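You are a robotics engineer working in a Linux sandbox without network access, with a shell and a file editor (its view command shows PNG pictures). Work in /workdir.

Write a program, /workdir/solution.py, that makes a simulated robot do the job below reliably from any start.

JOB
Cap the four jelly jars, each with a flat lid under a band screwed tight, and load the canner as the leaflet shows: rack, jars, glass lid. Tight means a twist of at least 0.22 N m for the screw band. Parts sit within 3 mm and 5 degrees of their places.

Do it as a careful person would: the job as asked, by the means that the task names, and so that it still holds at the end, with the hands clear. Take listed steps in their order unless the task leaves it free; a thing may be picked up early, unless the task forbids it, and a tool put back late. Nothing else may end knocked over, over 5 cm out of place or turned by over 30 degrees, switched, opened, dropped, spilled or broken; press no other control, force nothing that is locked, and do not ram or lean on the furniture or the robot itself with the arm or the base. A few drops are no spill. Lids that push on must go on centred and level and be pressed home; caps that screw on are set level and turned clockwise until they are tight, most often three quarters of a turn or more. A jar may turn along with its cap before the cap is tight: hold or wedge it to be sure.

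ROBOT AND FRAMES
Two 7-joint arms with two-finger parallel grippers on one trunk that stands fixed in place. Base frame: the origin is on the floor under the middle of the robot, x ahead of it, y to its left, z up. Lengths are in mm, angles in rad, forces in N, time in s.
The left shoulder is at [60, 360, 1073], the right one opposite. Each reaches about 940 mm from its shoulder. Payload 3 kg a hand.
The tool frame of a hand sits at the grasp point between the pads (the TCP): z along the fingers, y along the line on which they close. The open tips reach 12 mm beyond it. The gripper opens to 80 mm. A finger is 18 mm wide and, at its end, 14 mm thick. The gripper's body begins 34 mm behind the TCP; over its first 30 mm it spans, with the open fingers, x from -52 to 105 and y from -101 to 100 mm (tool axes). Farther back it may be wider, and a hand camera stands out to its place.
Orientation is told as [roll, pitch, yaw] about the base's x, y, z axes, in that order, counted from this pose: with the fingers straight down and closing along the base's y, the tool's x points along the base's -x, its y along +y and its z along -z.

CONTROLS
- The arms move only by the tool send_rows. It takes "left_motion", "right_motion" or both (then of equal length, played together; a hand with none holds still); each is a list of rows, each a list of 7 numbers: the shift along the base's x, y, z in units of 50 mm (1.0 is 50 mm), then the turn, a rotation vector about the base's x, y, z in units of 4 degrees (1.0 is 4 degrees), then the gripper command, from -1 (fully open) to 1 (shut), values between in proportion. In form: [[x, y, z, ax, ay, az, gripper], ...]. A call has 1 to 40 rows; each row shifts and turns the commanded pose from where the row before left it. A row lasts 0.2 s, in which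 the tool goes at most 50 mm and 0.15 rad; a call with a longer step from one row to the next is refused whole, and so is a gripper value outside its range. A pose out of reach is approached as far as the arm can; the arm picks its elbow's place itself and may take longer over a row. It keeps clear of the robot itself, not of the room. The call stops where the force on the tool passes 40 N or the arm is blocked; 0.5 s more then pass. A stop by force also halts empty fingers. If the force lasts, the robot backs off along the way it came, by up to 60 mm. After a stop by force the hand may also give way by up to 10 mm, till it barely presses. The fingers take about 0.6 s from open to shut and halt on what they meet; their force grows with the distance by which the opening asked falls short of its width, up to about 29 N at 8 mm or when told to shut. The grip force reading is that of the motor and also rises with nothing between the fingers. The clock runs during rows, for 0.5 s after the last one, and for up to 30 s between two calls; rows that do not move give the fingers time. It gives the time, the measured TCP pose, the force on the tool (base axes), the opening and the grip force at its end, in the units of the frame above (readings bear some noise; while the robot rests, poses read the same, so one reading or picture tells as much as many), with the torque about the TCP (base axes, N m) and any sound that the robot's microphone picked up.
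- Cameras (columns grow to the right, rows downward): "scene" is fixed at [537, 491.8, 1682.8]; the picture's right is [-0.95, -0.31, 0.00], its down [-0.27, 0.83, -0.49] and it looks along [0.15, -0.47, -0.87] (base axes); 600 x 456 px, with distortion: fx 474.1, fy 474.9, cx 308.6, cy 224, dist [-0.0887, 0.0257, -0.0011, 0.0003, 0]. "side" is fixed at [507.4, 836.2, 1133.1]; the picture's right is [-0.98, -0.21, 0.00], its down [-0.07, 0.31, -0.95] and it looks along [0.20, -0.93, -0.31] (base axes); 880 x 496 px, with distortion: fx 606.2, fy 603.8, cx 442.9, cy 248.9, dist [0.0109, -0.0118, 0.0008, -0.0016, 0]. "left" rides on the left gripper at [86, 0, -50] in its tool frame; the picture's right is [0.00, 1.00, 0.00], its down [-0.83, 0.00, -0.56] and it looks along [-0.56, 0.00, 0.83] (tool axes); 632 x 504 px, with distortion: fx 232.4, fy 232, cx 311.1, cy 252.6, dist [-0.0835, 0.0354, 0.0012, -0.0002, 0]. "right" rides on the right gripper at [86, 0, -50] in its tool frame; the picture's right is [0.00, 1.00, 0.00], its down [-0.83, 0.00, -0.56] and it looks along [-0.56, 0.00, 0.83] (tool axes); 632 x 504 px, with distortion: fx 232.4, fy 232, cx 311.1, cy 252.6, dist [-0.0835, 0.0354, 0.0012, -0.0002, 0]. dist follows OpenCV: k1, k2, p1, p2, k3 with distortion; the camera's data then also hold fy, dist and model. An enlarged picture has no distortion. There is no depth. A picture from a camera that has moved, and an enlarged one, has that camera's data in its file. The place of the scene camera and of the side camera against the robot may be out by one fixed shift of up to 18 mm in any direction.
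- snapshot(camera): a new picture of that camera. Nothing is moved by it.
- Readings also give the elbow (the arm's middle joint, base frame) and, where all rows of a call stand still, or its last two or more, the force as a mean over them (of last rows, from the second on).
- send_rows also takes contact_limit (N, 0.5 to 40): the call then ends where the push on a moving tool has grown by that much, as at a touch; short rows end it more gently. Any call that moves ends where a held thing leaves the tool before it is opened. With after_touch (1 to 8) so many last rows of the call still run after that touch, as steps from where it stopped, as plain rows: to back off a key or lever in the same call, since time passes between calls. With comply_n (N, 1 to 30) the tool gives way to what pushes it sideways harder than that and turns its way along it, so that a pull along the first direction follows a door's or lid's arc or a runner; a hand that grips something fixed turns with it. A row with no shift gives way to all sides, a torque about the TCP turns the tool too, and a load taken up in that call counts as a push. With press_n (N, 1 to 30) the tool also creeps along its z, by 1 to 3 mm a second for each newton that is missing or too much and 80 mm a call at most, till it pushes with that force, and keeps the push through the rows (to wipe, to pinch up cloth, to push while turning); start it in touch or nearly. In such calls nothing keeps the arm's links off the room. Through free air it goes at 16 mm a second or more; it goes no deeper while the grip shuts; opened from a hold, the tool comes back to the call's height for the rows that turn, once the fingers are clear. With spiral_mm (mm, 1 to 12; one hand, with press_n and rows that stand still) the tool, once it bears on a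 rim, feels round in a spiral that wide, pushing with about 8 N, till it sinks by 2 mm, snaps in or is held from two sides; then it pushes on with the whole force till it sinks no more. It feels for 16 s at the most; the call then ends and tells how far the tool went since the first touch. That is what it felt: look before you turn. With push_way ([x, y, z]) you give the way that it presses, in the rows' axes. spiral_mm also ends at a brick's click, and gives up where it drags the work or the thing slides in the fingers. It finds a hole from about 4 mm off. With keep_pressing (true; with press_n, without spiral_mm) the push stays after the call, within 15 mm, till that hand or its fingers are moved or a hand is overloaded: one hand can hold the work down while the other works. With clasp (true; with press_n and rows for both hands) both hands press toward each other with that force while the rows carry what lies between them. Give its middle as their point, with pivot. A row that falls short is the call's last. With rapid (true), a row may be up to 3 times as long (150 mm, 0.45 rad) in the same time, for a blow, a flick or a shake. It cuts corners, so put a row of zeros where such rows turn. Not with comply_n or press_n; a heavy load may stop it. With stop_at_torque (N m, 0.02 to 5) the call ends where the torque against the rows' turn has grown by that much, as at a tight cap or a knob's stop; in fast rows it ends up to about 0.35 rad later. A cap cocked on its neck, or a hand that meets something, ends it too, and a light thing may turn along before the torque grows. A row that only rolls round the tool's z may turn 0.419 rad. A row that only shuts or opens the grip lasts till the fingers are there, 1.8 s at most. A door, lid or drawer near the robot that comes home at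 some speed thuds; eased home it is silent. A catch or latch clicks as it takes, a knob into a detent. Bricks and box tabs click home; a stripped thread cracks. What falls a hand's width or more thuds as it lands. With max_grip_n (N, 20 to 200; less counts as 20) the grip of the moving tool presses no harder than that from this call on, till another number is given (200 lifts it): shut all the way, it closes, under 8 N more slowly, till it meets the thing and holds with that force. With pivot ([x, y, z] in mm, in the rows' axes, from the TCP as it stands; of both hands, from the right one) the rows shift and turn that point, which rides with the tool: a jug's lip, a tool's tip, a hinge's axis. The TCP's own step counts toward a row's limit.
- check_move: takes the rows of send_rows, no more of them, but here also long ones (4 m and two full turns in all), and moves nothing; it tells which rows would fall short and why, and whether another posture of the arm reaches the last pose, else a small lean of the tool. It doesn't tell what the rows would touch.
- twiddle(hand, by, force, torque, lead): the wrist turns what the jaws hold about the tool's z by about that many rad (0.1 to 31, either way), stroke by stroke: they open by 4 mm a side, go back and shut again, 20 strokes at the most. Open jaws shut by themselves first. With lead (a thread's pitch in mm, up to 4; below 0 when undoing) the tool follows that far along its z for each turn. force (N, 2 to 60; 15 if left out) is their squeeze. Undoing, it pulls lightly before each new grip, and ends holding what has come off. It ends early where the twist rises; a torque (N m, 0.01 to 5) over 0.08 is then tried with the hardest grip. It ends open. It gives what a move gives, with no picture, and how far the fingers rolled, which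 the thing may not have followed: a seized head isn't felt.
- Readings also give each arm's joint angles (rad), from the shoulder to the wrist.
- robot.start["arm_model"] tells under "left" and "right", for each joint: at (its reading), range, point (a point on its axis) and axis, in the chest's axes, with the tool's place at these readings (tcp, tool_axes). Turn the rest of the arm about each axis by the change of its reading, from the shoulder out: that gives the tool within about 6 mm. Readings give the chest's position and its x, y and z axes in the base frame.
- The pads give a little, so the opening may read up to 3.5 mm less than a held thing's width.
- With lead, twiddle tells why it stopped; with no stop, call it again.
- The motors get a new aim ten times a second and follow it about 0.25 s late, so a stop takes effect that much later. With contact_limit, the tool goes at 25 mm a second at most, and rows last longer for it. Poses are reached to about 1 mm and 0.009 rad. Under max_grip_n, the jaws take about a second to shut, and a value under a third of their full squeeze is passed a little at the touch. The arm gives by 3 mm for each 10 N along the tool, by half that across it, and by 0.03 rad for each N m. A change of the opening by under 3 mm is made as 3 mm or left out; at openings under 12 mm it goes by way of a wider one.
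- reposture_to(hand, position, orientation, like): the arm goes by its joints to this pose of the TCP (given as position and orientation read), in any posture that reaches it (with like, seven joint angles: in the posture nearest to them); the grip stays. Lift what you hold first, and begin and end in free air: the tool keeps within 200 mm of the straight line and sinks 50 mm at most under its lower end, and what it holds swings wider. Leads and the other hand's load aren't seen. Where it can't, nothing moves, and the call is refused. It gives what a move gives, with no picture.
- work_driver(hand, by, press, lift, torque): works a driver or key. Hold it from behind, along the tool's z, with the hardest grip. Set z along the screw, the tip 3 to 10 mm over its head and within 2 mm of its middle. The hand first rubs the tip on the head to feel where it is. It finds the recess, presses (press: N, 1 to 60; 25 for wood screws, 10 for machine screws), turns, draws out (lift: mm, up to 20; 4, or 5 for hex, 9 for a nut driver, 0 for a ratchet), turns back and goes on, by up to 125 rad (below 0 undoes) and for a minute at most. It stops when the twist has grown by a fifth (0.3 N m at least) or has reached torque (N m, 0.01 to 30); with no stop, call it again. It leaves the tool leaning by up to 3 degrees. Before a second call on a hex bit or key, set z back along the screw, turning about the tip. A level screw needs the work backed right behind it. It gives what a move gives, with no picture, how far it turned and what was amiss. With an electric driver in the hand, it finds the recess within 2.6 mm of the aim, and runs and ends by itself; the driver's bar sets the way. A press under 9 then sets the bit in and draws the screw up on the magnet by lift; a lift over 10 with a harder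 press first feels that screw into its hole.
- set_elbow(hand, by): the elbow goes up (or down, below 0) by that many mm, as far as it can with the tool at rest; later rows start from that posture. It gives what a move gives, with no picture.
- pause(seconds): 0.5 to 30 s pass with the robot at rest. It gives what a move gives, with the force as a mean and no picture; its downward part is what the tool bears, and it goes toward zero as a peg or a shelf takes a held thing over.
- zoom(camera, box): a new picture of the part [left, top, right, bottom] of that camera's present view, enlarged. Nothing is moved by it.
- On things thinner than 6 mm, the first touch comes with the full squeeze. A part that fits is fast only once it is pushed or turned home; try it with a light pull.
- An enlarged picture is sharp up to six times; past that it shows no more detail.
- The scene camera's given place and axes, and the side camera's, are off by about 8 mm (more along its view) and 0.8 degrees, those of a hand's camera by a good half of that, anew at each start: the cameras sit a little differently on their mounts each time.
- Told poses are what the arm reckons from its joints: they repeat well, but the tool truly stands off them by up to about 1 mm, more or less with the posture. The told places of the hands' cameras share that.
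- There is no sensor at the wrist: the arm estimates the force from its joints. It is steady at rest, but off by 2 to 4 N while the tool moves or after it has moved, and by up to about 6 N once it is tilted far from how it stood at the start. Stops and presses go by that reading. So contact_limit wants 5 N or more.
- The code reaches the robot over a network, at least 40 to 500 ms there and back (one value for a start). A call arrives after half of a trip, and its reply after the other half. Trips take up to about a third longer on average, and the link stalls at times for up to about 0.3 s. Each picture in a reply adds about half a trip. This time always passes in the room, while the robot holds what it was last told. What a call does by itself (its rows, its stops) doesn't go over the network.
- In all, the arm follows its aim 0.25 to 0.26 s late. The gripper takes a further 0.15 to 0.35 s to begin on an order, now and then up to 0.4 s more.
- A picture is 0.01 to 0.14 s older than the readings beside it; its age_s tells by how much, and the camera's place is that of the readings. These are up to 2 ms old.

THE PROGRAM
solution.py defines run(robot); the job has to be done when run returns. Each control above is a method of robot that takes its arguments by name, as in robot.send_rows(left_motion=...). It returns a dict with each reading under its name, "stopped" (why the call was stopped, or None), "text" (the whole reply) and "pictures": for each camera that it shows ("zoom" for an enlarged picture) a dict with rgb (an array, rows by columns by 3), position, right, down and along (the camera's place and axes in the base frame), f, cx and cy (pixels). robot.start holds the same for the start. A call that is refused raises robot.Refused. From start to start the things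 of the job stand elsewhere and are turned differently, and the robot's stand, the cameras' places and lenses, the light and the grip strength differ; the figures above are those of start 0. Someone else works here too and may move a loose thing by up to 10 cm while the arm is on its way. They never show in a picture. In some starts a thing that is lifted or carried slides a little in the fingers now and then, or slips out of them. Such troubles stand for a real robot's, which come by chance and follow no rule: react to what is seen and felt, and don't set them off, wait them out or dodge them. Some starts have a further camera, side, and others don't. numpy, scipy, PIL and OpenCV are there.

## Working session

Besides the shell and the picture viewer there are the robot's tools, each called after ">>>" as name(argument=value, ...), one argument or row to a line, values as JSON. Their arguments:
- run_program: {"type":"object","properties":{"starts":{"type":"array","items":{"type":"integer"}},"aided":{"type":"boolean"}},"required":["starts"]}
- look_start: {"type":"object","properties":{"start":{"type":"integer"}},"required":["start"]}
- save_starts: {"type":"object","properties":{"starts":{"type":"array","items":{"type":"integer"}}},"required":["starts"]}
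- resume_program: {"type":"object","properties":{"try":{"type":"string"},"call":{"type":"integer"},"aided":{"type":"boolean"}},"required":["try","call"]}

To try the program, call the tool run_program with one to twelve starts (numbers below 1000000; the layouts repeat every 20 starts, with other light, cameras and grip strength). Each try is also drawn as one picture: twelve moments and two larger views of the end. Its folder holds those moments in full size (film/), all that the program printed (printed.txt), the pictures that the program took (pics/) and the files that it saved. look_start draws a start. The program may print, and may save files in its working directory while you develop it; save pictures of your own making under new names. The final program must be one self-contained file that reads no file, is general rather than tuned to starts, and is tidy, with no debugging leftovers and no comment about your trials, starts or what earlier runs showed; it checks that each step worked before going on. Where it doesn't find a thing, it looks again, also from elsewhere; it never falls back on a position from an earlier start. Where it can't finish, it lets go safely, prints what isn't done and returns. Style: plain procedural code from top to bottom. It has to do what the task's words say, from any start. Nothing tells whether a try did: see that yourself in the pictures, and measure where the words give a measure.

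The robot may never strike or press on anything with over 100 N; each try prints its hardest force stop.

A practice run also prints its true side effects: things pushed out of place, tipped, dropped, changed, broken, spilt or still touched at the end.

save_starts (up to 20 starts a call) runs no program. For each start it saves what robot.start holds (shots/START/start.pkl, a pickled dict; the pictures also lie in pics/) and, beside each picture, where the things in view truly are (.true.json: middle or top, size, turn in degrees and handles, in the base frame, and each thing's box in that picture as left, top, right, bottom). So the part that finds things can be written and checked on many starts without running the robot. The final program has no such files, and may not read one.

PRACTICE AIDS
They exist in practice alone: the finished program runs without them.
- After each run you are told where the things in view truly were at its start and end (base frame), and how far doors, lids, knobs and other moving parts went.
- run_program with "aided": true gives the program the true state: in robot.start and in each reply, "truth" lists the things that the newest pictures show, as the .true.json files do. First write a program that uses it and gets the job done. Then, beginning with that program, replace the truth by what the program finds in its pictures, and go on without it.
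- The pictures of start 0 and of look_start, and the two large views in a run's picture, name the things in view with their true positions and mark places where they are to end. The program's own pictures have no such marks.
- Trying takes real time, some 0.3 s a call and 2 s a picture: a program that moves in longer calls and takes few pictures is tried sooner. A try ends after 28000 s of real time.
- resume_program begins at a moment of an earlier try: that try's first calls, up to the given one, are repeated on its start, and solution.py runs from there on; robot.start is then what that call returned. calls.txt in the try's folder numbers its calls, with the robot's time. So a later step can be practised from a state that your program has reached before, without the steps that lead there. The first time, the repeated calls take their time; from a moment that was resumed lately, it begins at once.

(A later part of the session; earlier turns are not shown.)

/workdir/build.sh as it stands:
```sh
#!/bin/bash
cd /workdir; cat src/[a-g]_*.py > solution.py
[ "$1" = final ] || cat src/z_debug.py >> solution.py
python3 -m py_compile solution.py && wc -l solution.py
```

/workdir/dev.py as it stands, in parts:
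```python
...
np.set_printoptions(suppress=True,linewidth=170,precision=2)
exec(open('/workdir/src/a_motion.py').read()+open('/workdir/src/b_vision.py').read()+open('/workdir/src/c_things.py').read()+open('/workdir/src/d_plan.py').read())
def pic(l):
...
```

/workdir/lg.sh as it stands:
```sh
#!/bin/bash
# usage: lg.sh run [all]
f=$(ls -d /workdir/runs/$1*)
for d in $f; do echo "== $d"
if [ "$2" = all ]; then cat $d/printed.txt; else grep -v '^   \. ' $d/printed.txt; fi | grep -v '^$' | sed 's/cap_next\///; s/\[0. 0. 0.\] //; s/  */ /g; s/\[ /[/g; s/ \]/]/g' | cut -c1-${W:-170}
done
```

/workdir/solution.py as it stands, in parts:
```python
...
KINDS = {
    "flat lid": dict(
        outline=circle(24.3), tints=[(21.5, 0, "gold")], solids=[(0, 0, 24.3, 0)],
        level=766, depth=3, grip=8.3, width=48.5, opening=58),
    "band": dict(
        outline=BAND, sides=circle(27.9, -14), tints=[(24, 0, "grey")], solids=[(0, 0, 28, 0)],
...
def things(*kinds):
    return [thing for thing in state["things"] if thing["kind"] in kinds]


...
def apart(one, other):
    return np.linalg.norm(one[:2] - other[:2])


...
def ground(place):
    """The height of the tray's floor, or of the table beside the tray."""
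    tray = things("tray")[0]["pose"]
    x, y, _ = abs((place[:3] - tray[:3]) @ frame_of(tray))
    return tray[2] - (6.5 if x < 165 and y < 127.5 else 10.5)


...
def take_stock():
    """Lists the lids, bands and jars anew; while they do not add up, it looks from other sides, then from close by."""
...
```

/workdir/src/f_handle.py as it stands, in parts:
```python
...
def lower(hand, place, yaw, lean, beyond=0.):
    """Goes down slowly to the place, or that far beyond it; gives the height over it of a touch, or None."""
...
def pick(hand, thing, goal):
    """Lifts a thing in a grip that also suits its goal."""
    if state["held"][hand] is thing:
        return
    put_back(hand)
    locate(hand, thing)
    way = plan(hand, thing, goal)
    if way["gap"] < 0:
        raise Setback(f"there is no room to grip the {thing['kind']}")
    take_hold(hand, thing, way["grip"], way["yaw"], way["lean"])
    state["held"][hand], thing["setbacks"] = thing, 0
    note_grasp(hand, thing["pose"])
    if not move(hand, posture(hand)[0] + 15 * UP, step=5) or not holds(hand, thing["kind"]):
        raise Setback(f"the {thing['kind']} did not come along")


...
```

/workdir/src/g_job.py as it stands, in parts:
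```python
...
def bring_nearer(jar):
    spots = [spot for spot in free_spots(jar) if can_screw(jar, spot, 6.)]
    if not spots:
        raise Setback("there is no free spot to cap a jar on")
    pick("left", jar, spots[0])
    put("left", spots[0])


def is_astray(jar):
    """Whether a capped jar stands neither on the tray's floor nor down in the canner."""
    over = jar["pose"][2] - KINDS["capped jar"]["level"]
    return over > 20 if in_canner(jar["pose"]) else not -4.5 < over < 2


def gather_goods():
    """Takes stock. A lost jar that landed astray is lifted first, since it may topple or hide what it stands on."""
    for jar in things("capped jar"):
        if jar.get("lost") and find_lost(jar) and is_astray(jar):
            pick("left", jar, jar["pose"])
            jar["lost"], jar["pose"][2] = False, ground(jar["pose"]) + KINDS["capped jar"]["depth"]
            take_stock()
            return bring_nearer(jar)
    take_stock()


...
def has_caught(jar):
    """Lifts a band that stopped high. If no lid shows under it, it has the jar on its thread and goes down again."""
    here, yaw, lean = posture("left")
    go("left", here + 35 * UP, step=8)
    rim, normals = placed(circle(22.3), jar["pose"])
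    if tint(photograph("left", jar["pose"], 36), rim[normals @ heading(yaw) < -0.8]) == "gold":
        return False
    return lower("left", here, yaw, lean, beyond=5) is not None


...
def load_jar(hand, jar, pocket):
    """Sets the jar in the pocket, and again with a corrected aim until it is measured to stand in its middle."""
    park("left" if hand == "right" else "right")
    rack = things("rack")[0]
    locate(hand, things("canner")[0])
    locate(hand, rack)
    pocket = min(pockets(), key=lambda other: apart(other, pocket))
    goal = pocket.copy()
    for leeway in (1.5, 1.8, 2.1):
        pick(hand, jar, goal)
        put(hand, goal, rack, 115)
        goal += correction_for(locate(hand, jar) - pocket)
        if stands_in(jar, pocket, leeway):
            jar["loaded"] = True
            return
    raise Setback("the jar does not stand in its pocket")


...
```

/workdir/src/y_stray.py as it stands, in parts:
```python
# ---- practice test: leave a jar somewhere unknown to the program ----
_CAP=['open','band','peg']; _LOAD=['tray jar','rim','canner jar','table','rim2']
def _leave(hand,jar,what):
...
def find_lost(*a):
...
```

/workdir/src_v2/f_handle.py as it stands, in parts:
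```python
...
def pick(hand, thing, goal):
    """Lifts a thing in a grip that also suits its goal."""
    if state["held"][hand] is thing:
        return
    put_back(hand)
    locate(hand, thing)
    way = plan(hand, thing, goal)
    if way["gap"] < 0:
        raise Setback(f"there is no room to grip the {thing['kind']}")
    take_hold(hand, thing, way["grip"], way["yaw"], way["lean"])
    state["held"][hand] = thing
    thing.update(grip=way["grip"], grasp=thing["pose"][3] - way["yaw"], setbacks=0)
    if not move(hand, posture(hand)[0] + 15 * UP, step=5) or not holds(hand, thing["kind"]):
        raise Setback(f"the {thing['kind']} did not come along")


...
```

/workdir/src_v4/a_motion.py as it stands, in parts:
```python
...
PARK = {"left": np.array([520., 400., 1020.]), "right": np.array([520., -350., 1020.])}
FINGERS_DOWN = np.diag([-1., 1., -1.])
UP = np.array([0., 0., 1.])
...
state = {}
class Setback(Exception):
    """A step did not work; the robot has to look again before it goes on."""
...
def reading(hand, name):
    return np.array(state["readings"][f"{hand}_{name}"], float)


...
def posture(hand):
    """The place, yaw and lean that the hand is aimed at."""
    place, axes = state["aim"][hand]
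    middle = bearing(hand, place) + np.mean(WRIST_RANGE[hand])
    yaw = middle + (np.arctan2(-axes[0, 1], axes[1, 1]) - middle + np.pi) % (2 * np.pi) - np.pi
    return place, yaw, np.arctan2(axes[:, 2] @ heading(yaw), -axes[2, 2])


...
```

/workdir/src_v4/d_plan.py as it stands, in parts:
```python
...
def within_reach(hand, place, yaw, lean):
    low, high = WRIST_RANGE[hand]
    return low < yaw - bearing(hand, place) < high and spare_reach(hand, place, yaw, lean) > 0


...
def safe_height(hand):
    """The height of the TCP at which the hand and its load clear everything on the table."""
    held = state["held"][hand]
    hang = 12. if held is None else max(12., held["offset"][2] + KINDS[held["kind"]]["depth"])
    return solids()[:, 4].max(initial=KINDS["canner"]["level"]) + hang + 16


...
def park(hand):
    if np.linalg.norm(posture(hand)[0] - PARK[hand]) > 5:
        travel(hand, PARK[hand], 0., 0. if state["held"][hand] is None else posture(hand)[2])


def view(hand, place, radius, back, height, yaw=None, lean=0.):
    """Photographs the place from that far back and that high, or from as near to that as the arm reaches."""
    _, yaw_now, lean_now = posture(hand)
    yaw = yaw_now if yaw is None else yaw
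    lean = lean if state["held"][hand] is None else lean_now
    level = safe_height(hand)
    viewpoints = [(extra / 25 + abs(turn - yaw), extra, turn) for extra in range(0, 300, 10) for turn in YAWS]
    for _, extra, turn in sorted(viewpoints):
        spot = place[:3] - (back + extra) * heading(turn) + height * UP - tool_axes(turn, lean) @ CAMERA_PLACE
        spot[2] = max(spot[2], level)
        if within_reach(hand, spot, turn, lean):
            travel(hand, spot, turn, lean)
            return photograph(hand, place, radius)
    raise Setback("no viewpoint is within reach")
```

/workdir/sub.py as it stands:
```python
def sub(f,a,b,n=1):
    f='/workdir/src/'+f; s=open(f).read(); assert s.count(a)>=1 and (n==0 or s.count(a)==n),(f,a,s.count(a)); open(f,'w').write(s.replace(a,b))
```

```bash
cd /workdir && python3 - <<'E'
from sub import sub
sub('g_job.py','''lower("left", here, yaw, lean, beyond=5) is not None''','''lower("left", here, yaw, lean, beyond=12) is not None''')
sub('g_job.py','''    """Takes stock. A lost jar that landed astray is lifted first, since it may topple or hide what it stands on."""
    for jar in things("capped jar"):
        if jar.get("lost") and find_lost(jar) and is_astray(jar):
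            pick("left", jar, jar["pose"])
            jar["lost"], jar["pose"][2] = False, ground(jar["pose"]) + KINDS["capped jar"]["depth"]
            take_stock()
            return bring_nearer(jar)
    take_stock()
''','''    """Takes stock; but a lost jar that landed astray, where it may topple or hide things, goes to the tray first."""
    for jar in things("capped jar"):
        if jar.get("lost") and find_lost(jar) and is_astray(jar):
            bring_nearer(jar)
    take_stock()
''')
sub('g_job.py','''        raise Setback("there is no free spot to cap a jar on")
    pick("left", jar, spots[0])
''','''        raise Setback("the tray has no free spot for the jar")
    pick("left", jar, spots[0])
    jar["pose"] = spots[0].copy()
''')
sub('f_handle.py','''    state["held"][hand], thing["setbacks"] = thing, 0
''','''    state["held"][hand] = thing
    thing.update(setbacks=0, lost=False)
''')
sub('d_plan.py','''    level = safe_height(hand)
    viewpoints''','''    level, beside = safe_height(hand), posture(OTHER[hand])[0]
    viewpoints''')
sub('d_plan.py','''        if within_reach(hand, spot, turn, lean):
''','''        if within_reach(hand, spot, turn, lean) and apart(spot, beside) > 260:
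''')
sub('a_motion.py','''FINGERS_DOWN = ''','''OTHER = {"left": "right", "right": "left"}
FINGERS_DOWN = ''')
sub('g_job.py','''park("left" if hand == "right" else "right")''','''park(OTHER[hand])''')
s=open('src/y_stray.py').read()
s=s.replace("_CAP=['open','band','peg']; _LOAD=['tray jar','rim','canner jar','table','rim2']","_CAP=['open']; _LOAD=['rim','table']")
s+='''_bd=bring_down; _FORCE=[3]
def bring_down(hand,goal,base,*a):
    t=_bd(hand,goal,base,*a)
    if state['held'][hand]['kind']=='band' and base is not None and _FORCE[0]:
        _FORCE[0]-=1; print('FORCED high touch'); return 2.
    return t
_hc=has_caught
def has_caught(jar):
    r=_hc(jar); print('CAUGHT',r,reading('left','position')); return r
'''
open('src/y_stray.py','w').write(s)
E
./build.sh final; awk 'length>120' solution.py; diff sol_030.py solution.py | grep '^[<>]' | cut -c1-125 | grep -v '^< ' | head -70 | tail -48; ./build.sh && cat src/y_stray.py >> solution.py && python3 -m py_compile solution.py
```

```text
1317 solution.py
>         if within_reach(hand, spot, turn, lean) and apart(spot, beside) > 260:
> def find_lost(jar):
>     """Looks for a jar that has slipped out, at every height: it may stand on another thing or on the canner's rim."""
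>     middle = np.r_[jar["pose"][:2], KINDS["canner"]["level"]]
>     others = [thing["pose"][:3] for thing in things(*TRAY_GOODS) if thing is not jar]
>     for turn in (0., 0.5, -0.5):
>         pictures = [view("left", middle, 220, 110, 230, yaw + turn) for yaw in (1.3, 0., -1.3)]
>         for seen in spot_goods(pictures, ["capped jar"], middle, 170, np.arange(-8, 100, 4.)):
>             if all(np.linalg.norm(seen["pose"][:3] - other) > 30 for other in others):
>                 jar["pose"] = seen["pose"]
>                 if is_confirmed(jar):
>                     return True
>     return False
> 
> 
>     state["held"][hand] = thing
>     thing.update(setbacks=0, lost=False)
>         raise Setback("the tray has no free spot for the jar")
>     jar["pose"] = spots[0].copy()
> def is_astray(jar):
>     """Whether a capped jar stands neither on the tray's floor nor down in the canner."""
>     over = jar["pose"][2] - KINDS["capped jar"]["level"]
>     return over > 20 if in_canner(jar["pose"]) else not -4.5 < over < 2
> 
> 
> def gather_goods():
>     """Takes stock; but a lost jar that landed astray, where it may topple or hide things, goes to the tray first."""
>     for jar in things("capped jar"):
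>         if jar.get("lost") and find_lost(jar) and is_astray(jar):
>             bring_nearer(jar)
>     take_stock()
> 
> 
>     return lower("left", here, yaw, lean, beyond=12) is not None
>     gather_goods()
>     park(OTHER[hand])
>     gather_goods()
>     """After a setback: finds out what the hands still hold, frees the empty ones and lifts them clear.
> 
>     Until it is seen again, a lost thing counts as standing under the hand, as high as the canner's rim.
>     """
>             held["pose"][:3] = *posture(hand)[0][:2], KINDS["canner"]["level"] + KINDS[held["kind"]]["depth"]
>             held["lost"] = True
>              ("putting the glass lid on", place_glass)]
>     undone = [name for name, _ in steps]
>     if not attempt(give_up if undone else clear_hands):
>         undone.append("clearing the hands")
>     print(f"Not done: {', '.join(undone)}." if undone else "Done: the jars are capped and the canner is loaded.")
1386 solution.py
```

>>> run_program(
  starts=[300,109],
  aided=true,
)

```text
start 300: the program ran to its end; ended at 2104 s after 1128 calls; force stops 1, the hardest at 46 N; side effects: none; picture: runs/033_start300/film.png
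truly, at the start (base frame, mm): enamel canner middle [697.0, -32.0, 800.0], turned 3.0 degrees; jar rack middle [650.0, -278.0, 792.0], turned -89.0 degrees; glass canner lid middle [840.0, -400.0, 771.0], turned -90.0 degrees; grape jelly jar middle [619.0, 172.0, 784.0], turned -92.0 degrees; flat jar lid middle [621.0, 255.0, 765.0], turned -92.0 degrees; grape jelly jar middle [699.0, 170.0, 784.0], turned -92.0 degrees; flat jar lid middle [701.0, 253.0, 765.0], turned -92.0 degrees; grape jelly jar middle [779.0, 167.0, 784.0], turned -92.0 degrees; flat jar lid middle [781.0, 250.0, 765.0], turned -92.0 degrees; grape jelly jar middle [859.0, 165.0, 784.0], turned -92.0 degrees; flat jar lid middle [861.0, 248.0, 765.0], turned -92.0 degrees; screw band middle [624.0, 338.0, 761.0], turned -92.0 degrees; screw band middle [704.0, 336.0, 761.0], turned -92.0 degrees; screw band middle [784.0, 333.0, 761.0], turned -92.0 degrees; screw band middle [864.0, 331.0, 761.0], turned -92.0 degrees; canning tray middle [741.0, 251.0, 756.0], turned -92.0 degrees
truly, at the end (base frame, mm): enamel canner middle [697.0, -32.0, 800.0], turned 3.0 degrees; jar rack middle [697.0, -31.0, 796.0], turned -87.0 degrees; glass canner lid middle [696.0, -31.0, 864.0], turned -91.0 degrees; grape jelly jar middle [655.0, 6.0, 787.0], turned 62.0 degrees; flat jar lid middle [655.0, 6.0, 817.0], turned 60.0 degrees; grape jelly jar middle [733.0, 10.0, 787.0], turned 22.0 degrees; flat jar lid middle [733.0, 10.0, 817.0], turned 23.0 degrees; grape jelly jar middle [740.0, -69.0, 787.0], turned 62.0 degrees; flat jar lid middle [740.0, -70.0, 817.0], turned 61.0 degrees; grape jelly jar middle [659.0, -74.0, 787.0], turned -59.0 degrees; flat jar lid middle [659.0, -74.0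, 817.0], turned -62.0 degrees; screw band middle [740.0, -69.0, 812.0], turned -29.0 degrees; screw band middle [655.0, 6.0, 812.0], turned -34.0 degrees; screw band middle [733.0, 10.0, 812.0], turned -67.0 degrees; screw band middle [659.0, -74.0, 812.0], turned -158.0 degrees; canning tray middle [742.0, 252.0, 756.0], turned -92.0 degrees
                                                                                                                                                                                                                                                                                                                                                                                                                                                                                                                                                                                                                                                                                                                                                                                                                                                                                                                                                                                                                                                                                                                                                                                                                                                                                                                                                                                                                                                                                                                                                                                                                                                                                                                                                                                                                                                                                                                                                                                                                                                                                                                                      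                                                                                                                                                                                                                                                                                                                                                                                                                                                          end

start 109: the program ran to its end; ended at 1592 s after 970 calls; force stops 0; side effects: none; picture: runs/033_start109/film.png
truly, at the start (base frame, mm): enamel canner middle [727.0, -24.0, 800.0], turned 0.0 degrees; jar rack middle [650.0, -252.0, 792.0], turned -86.0 degrees; glass canner lid middle [840.0, -400.0, 771.0], turned -90.0 degrees; grape jelly jar middle [614.0, 180.0, 784.0], turned -92.0 degrees; flat jar lid middle [617.0, 263.0, 765.0], turned -92.0 degrees; grape jelly jar middle [694.0, 177.0, 784.0], turned -92.0 degrees; flat jar lid middle [697.0, 260.0, 765.0], turned -92.0 degrees; grape jelly jar middle [774.0, 174.0, 784.0], turned -92.0 degrees; flat jar lid middle [777.0, 257.0, 765.0], turned -92.0 degrees; grape jelly jar middle [854.0, 171.0, 784.0], turned -92.0 degrees; flat jar lid middle [857.0, 254.0, 765.0], turned -92.0 degrees; screw band middle [620.0, 346.0, 761.0], turned -92.0 degrees; screw band middle [700.0, 343.0, 761.0], turned -92.0 degrees; screw band middle [780.0, 340.0, 761.0], turned -92.0 degrees; screw band middle [860.0, 337.0, 761.0], turned -92.0 degrees; canning tray middle [737.0, 258.0, 756.0], turned -92.0 degrees
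truly, at the end (base frame, mm): enamel canner middle [727.0, -24.0, 800.0], turned 0.0 degrees; jar rack middle [728.0, -23.0, 796.0], turned -90.0 degrees; glass canner lid middle [728.0, -24.0, 864.0], turned -90.0 degrees; grape jelly jar middle [767.0, -63.0, 787.0], turned 108.0 degrees; flat jar lid middle [767.0, -63.0, 817.0], turned 107.0 degrees; grape jelly jar middle [688.0, -64.0, 787.0], turned -58.0 degrees; flat jar lid middle [688.0, -64.0, 817.0], turned -58.0 degrees; grape jelly jar middle [768.0, 17.0, 787.0], turned -90.0 degrees; flat jar lid middle [768.0, 17.0, 817.0], turned -90.0 degrees; grape jelly jar middle [688.0, 17.0, 787.0], turned -139.0 degrees; flat jar lid middle [687.0, 17.0, 817.0], turned -139.0 degrees; screw band middle [688.0, -64.0, 812.0], turned -154.0 degrees; screw band middle [767.0, -63.0, 812.0], turned 12.0 degrees; screw band middle [768.0, 17.0, 812.0], turned 171.0 degrees; screw band middle [688.0, 17.0, 812.0], turned 129.0 degrees; canning tray middle [738.0, 259.0, 756.0], turned -92.0 degrees
                                                                                                                                                                                                                                                                                                                                                                                                                                                                                                                                                                                                                                                                                                                                                                                                                                                                                                                                                                                                                                                                                                                                                                                                                                                                                                                                                                              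                                                                                                                                                                                                                                                                                                                                                                                                                                                                                                                                                                                                                                                                                                                                                                                                                                                                                                                                                                                                                                                                                                                                                                                                                  end
```

```bash
cd /workdir && ./build.sh final; for s in 300 109; do W=110 ./lg.sh 033_start$s | grep -E "^==|^Setback|^LEAVE|^FOUND|^CAUGHT|^Not done|^Done|Traceback|Error" | grep -v "TEST" | uniq -c | cut -c5- | head -24; done
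```

```text
1317 solution.py
  1 == /workdir/runs/033_start300
  1 CAUGHT True [620.6 172.7 824.7]
  1 LEAVE open [699.15 170.24 876.12]
  1 FOUND True [699.63 169.94 877.07] astray True
  1 Setback: the band has moved.
  1 CAUGHT False [701.8 170.5 861.6]
  1 Setback: the band did not go over the jar's neck.
  1 CAUGHT True [703.7 172.1 824.5]
  1 LEAVE rim [693.61 67.58 911.71]
  1 Setback: the left arm was stopped in row 10 (right hand): the force on the tool passed its limit at 46 N (the 
  1 Setback: the right arm fell short of its goal.
  1 Setback: the left arm fell short of its goal.
  1 LEAVE table [562.15 -156.1 812.6]
  1 FOUND True [561.72 -155.43 813.14] astray True
  1 Setback: the right arm was stopped in row 7 (right hand): the held thing left the tool; the commanded pose is 
  1 Done: the jars are capped and the canner is loaded.
  1 == /workdir/runs/033_start109
  1 CAUGHT True [616.1 179. 824.9]
  1 LEAVE open [693.98 176.9 876.7]
  1 FOUND True [694.45 176.51 877.11] astray True
  1 CAUGHT True [696.5 176.7 824.9]
  1 CAUGHT True [776.6 173.2 825.2]
  1 LEAVE rim [725.42 75.01 912.02]
  1 FOUND True [725.19 73.58 913.17] astray True
  1 Setback: the capped jar did not come along.
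  1 FOUND True [777.95 169.48 817.26] astray False
  1 Done: the jars are capped and the canner is loaded.
```

```bash
cd /workdir; n=$(grep -n -m1 "^LEAVE rim" runs/033_start300/printed.txt | cut -d: -f1); sed -n "$((n-9)),$((n+22))p" runs/033_start300/printed.txt | grep -v "^FIT\|^CHK" | sed 's/load_jar\/load_jar/lj/; s/  */ /g; s/(the readings are from after the stop)//; s/NOTE stops so far: 1, the hardest at 46 N//; s/the commanded pose is now the measured one//' | cut -c1-250
```

```text
PLAN left capped jar merit 2.80 gap 4.00 grip 2.50 lean -0.07 yaw 0.25
 . 811 t1533 load_jar/pick/take_hold/travel l [786. 331.9 878. ] e[0. 0.1 0. ] y0.248 l-0.070 w64.0 g0.2 F[0.4, 1.6, 2.4] M-0.34
 . 812 t1535 load_jar/pick/take_hold l [786.1 331.3 859.8] e[ 0.1 -0.5 0.3] y0.246 l-0.070 w64.0 g0.0 F[1.2, 1.0, 0.5] M-0.05
 . 814 t1538 load_jar/pick/take_hold/lower l [786.2 331.6 831.5] e[ 0.2 -0.2 0. ] y0.246 l-0.070 w64.0 g0.0 F[0.9, 1.7, 1.4] M-0.19
 . 815 t1539 load_jar/pick/take_hold/lower l [786. 331.8 823. ] e[ 0. -0. -0.5] y0.257 l-0.070 w64.0 g0.1 F[2.3, 1.1, 1.2] M-0.02
 . 816 t1541 load_jar/pick/take_hold/lower l [786.2 331.1 819.2] e[ 0.2 -0.7 -0.3] y0.248 l-0.072 w64.0 g0.0 F[0.3, 0.0, 1.2] M-0.09
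 . 817 t1543 load_jar/pick/take_hold/shut/set_opening l [786.3 331.5 819.2] y0.248 l-0.070 w54.6 g44.8 F[-0.1, 1.6, 1.3] M0.0
 . 818 t1544 load_jar/pick l [786.3 332. 834.4] e[0.2 0.5 0.1] y0.248 l-0.072 w54.6 g44.6 F[-0.2, 0.3, -1.4] M-0.4
LEAVE rim [693.61 67.58 911.71]
 . 819 t1546 load_jar/act/travel l [786.1 332.3 931.3] e[-0.1 0.6 0.5] y0.250 l-0.072 w54.6 g45.0 F[0.7, 0.3, -1.5] M-0.23
 . 820 t1549 load_jar/act/travel l [717.2 129.2 930.7] e[23.4 61.6 -3.2] y0.373 l-0.147 w54.6 g44.8 F[1.6, -0.2, -1.7] M-0.07 NOTE left hand out of reach, approached as far as the arm can: row 9 (row 9: the arm would meet the other arm; short by 14.0
Setback: the left arm was stopped in row 10 (right hand): the force on the tool passed its limit at 46 N  (hand on the other arm); .
 . 821 t1550 recover/set_opening l [718.7 131.9 931. ] y0.368 l-0.139 w54.6 g44.6 F[-0.2, 2.2, -1.8] M-0.22 
 . 822 t1551 recover/travel l [719.6 134.7 932.5] e[2.4 5.5 1.7] y0.369 l-0.134 w54.6 g45.5 F[-1.2, 5.8, 0.7] M0.01 
 . 823 t1553 recover/travel l [717.8 130.7 931.1] e[0.6 1.5 0.3] y0.381 l-0.153 w54.6 g45.2 F[-0.3, 9.3, 1.5] M0.25 
 . 824 t1554 recover/set_opening r [753.9 -57.4 983.8] y-0.042 l0.009 w44.5 g0.0 F[0.3, -8.5, -2.0] M-0.21 
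 . 825 t1555 recover/set_opening r [753.5 -57.6 984.2] y-0.044 l0.004 w50.3 g0.0 F[0.6, -8.4, -2.6] M-0.17 
 . 826 t1556 recover/travel r [753.5 -57.6 984.2] e[ 6.1 -24.7 -0.6] y-0.044 l0.004 w50.3 g0.1 F[0.7, -8.3, -2.6] M-0.21 
 . 827 t1557 recover/travel r [752.7 -43.7 986.3] e[ 5.3 -10.8 1.5] y-0.065 l-0.003 w50.3 g0.0 F[6.4, -26.5, 0.4] M-1.0 
 . 828 t1558 recover/travel r [752.8 -41.2 987.1] e[ 5.4 -8.3 2.3] y-0.061 l-0.002 w50.3 g0.1 F[8.2, -31.2, 1.0] M-1.4 NOTE right hand out of reach, approached as far as the arm can: row 1 (row 1: the arm would meet the other arm; short by 6.0 mm and
Setback: the right arm fell short of its goal.
 . 829 t1559 recover/set_opening l [719.1 141.5 928.7] y0.403 l-0.158 w54.6 g44.4 F[-9.2, 31.3, -2.1] M0.48 
 . 830 t1561 recover/travel l [719.2 141.8 929.1] e[ 1.7 11.9 -1.9] y0.406 l-0.156 w54.6 g44.5 F[-8.9, 31.5, -1.1] M0.55 
 . 831 t1562 recover/travel l [719.2 141.8 929.1] e[ 1.7 11.9 -1.9] y0.406 l-0.156 w54.6 g45.1 F[-8.9, 31.7, -1.1] M0.53 NOTE left hand out of reach, approached as far as the arm can: row 1 (row 1: the arm would meet the other arm; short by 12.0 mm a
 . 832 t1563 recover/travel l [719.2 141.8 929.1] e[ 1.7 11.9 -1.9] y0.406 l-0.156 w54.6 g44.7 F[-8.8, 31.4, -1.2] M0.54 NOTE left hand out of reach, approached as far as the arm can: row 1 (row 1: the arm would meet the other arm; short by 12.0 mm a
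Setback: the left arm fell short of its goal.
 . 833 t1564 recover/set_opening l [719.2 141.8 929.1] y0.406 l-0.156 w54.6 g45.4 F[-8.7, 31.8, -1.2] M0.54 
 . 834 t1565 recover/travel l [719.2 141.8 929.1] e[ 0. 0. -1.7] y0.406 l-0.156 w54.6 g45.2 F[-9.0, 31.5, -1.1] M0.53 NOTE left hand out of reach, approached as far as the arm can: row 1 (row 1: the arm would meet the other arm; short by 2.0 mm and 0
 . 835 t1567 recover/put_back/put/travel l [782.9 317.1 930.4] e[ -3.3 -14.8 -0.4] y0.362 l-0.063 w54.6 g44.9 F[0.7, 1.1, -0.9] M-0.19 
 . 836 t1569 recover/put_back/put/travel l [787. 332.4 931.5] e[0.8 0.5 0.7] y0.391 l-0.079 w54.6 g45.1 F[0.5, 1.0, -0.3] M-0.2 
 . 837 t1573 recover/put_back/put l [786.8 332.1 854.6] e[0.6 0.2 0.4] y0.391 l-0.070 w54.6 g45.3 F[1.4, -0.2, -1.0] M-0.06 
```

```bash
cd /workdir && cp solution.py /tmp/prev_solution.py && ./build.sh final && cmp solution.py /tmp/prev_solution.py; wc -l solution.py; python3 -c "import ast;ast.parse(open('solution.py').read())"; cat build.sh; ls src; cat chk27.py | head -60
```

```text
1317 solution.py
1317 solution.py
#!/bin/bash
cd /workdir; cat src/[a-g]_*.py > solution.py
[ "$1" = final ] || cat src/z_debug.py >> solution.py
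python3 -m py_compile solution.py && wc -l solution.py
a_motion.py
b_vision.py
c_things.py
d_plan.py
e_find.py
f_handle.py
g_job.py
gather.py
y_half.py
y_stray.py
z_debug.py
import numpy as np
# canner(x,y,yaw) rack(x,y,yaw) glass(x,y) jars[(x,y,jar yaw,band yaw)]
D={
311:((760,-72,-2),(760,-72,-92),(760,-72),[(799,-114,-41,-137),(722,-31,-110,153),(802,-32,-46,-142),(720,-111,-44,-142)]),
312:((686,-28,-4),(686,-28,-93),(686,-28),[(648,14,-160,104),(643,-66,-65,-160),(728,9,-67,-164),(724,-71,-107,153)]),
313:((773,-19,4),(772,-19,-86),(771,-19),[(813,-56,162,68),(729,17,-76,-170),(811,22,130,35),(735,-61,-23,-116)]),
314:((730,-26,-2),(730,-26,-93),(730,-25),[(768,-68,-64,-159),(692,16,-154,109),(689,-64,-68,-164),(771,12,-69,-164)]),
315:((654,-1,1),(655,-1,-89),(654,-1),[(614,39,-156,108),(615,-41,-53,-145),(693,40,-146,118),(695,-40,-96,169)]),
316:((730,-24,3),(730,-24,-88),(731,-24),[(772,-63,-59,-154),(688,14,-147,118),(692,-66,-60,-155),(768,17,-74,-170)]),
317:((740,-31,-1),(740,-30,-91),(740,-29),[(779,-71,-58,-153),(699,11,-127,137),(698,-70,78,-20),(780,9,-66,-161)]),
318:((739,-26,-1),(739,-27,-91),(740,-27),[(777,-69,-53,-148),(701,14,-129,136),(780,12,99,4),(699,-66,-70,-168)]),
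300:((697,-32,3),(697,-31,-87),(696,-31),[(655,7,-151,113),(658,-74,-49,-145),(735,10,7,-90),(739,-69,61,-36)]),
309:((727,-23,0),(727,-24,-90),(727,-25),[(767,-65,-58,-153),(687,16,-135,130),(687,-64,-93,171),(769,16,-74,-167)]),
308:((763,-15,-2),(762,-14,-92),(762,-14),[(802,-56,150,53),(723,28,9,-87),(720,-53,-61,-157),(802,26,61,-34)]),
302:((771,14,2),(772,14,-88),(769,14),[(730,53,-132,132),(813,-25,-95,171),(732,-28,-123,139),(809,55,65,-32)]),
}
def report(D):
  for s,(c,r,g,J) in D.items():
    def P(p): 
        a=np.radians(p[2]); R=np.array([[np.cos(a),-np.sin(a)],[np.sin(a),np.cos(a)]])
        return np.array(p[:2])+np.array([[40,40],[40,-40],[-40,40],[-40,-40]])@R.T
    e=lambda p,j:np.linalg.norm(P(p)-j[:2],axis=1).min()
    print(s,'rack %.1f mm %d deg'%(np.hypot(r[0]-c[0],r[1]-c[1]),(r[2]-c[2]+45)%90-45),'glass %.1f'%np.hypot(g[0]-c[0],g[1]-c[1]),
      'jars/rack',*['%.1f'%e(r,np.array(j)) for j in J],'jars/canner',*['%.1f'%e(c,np.array(j)) for j in J],'band-jar',*[(j[3]-j[2]+180)%360-180 for j in J])
if __name__=='__main__': report(D)
```

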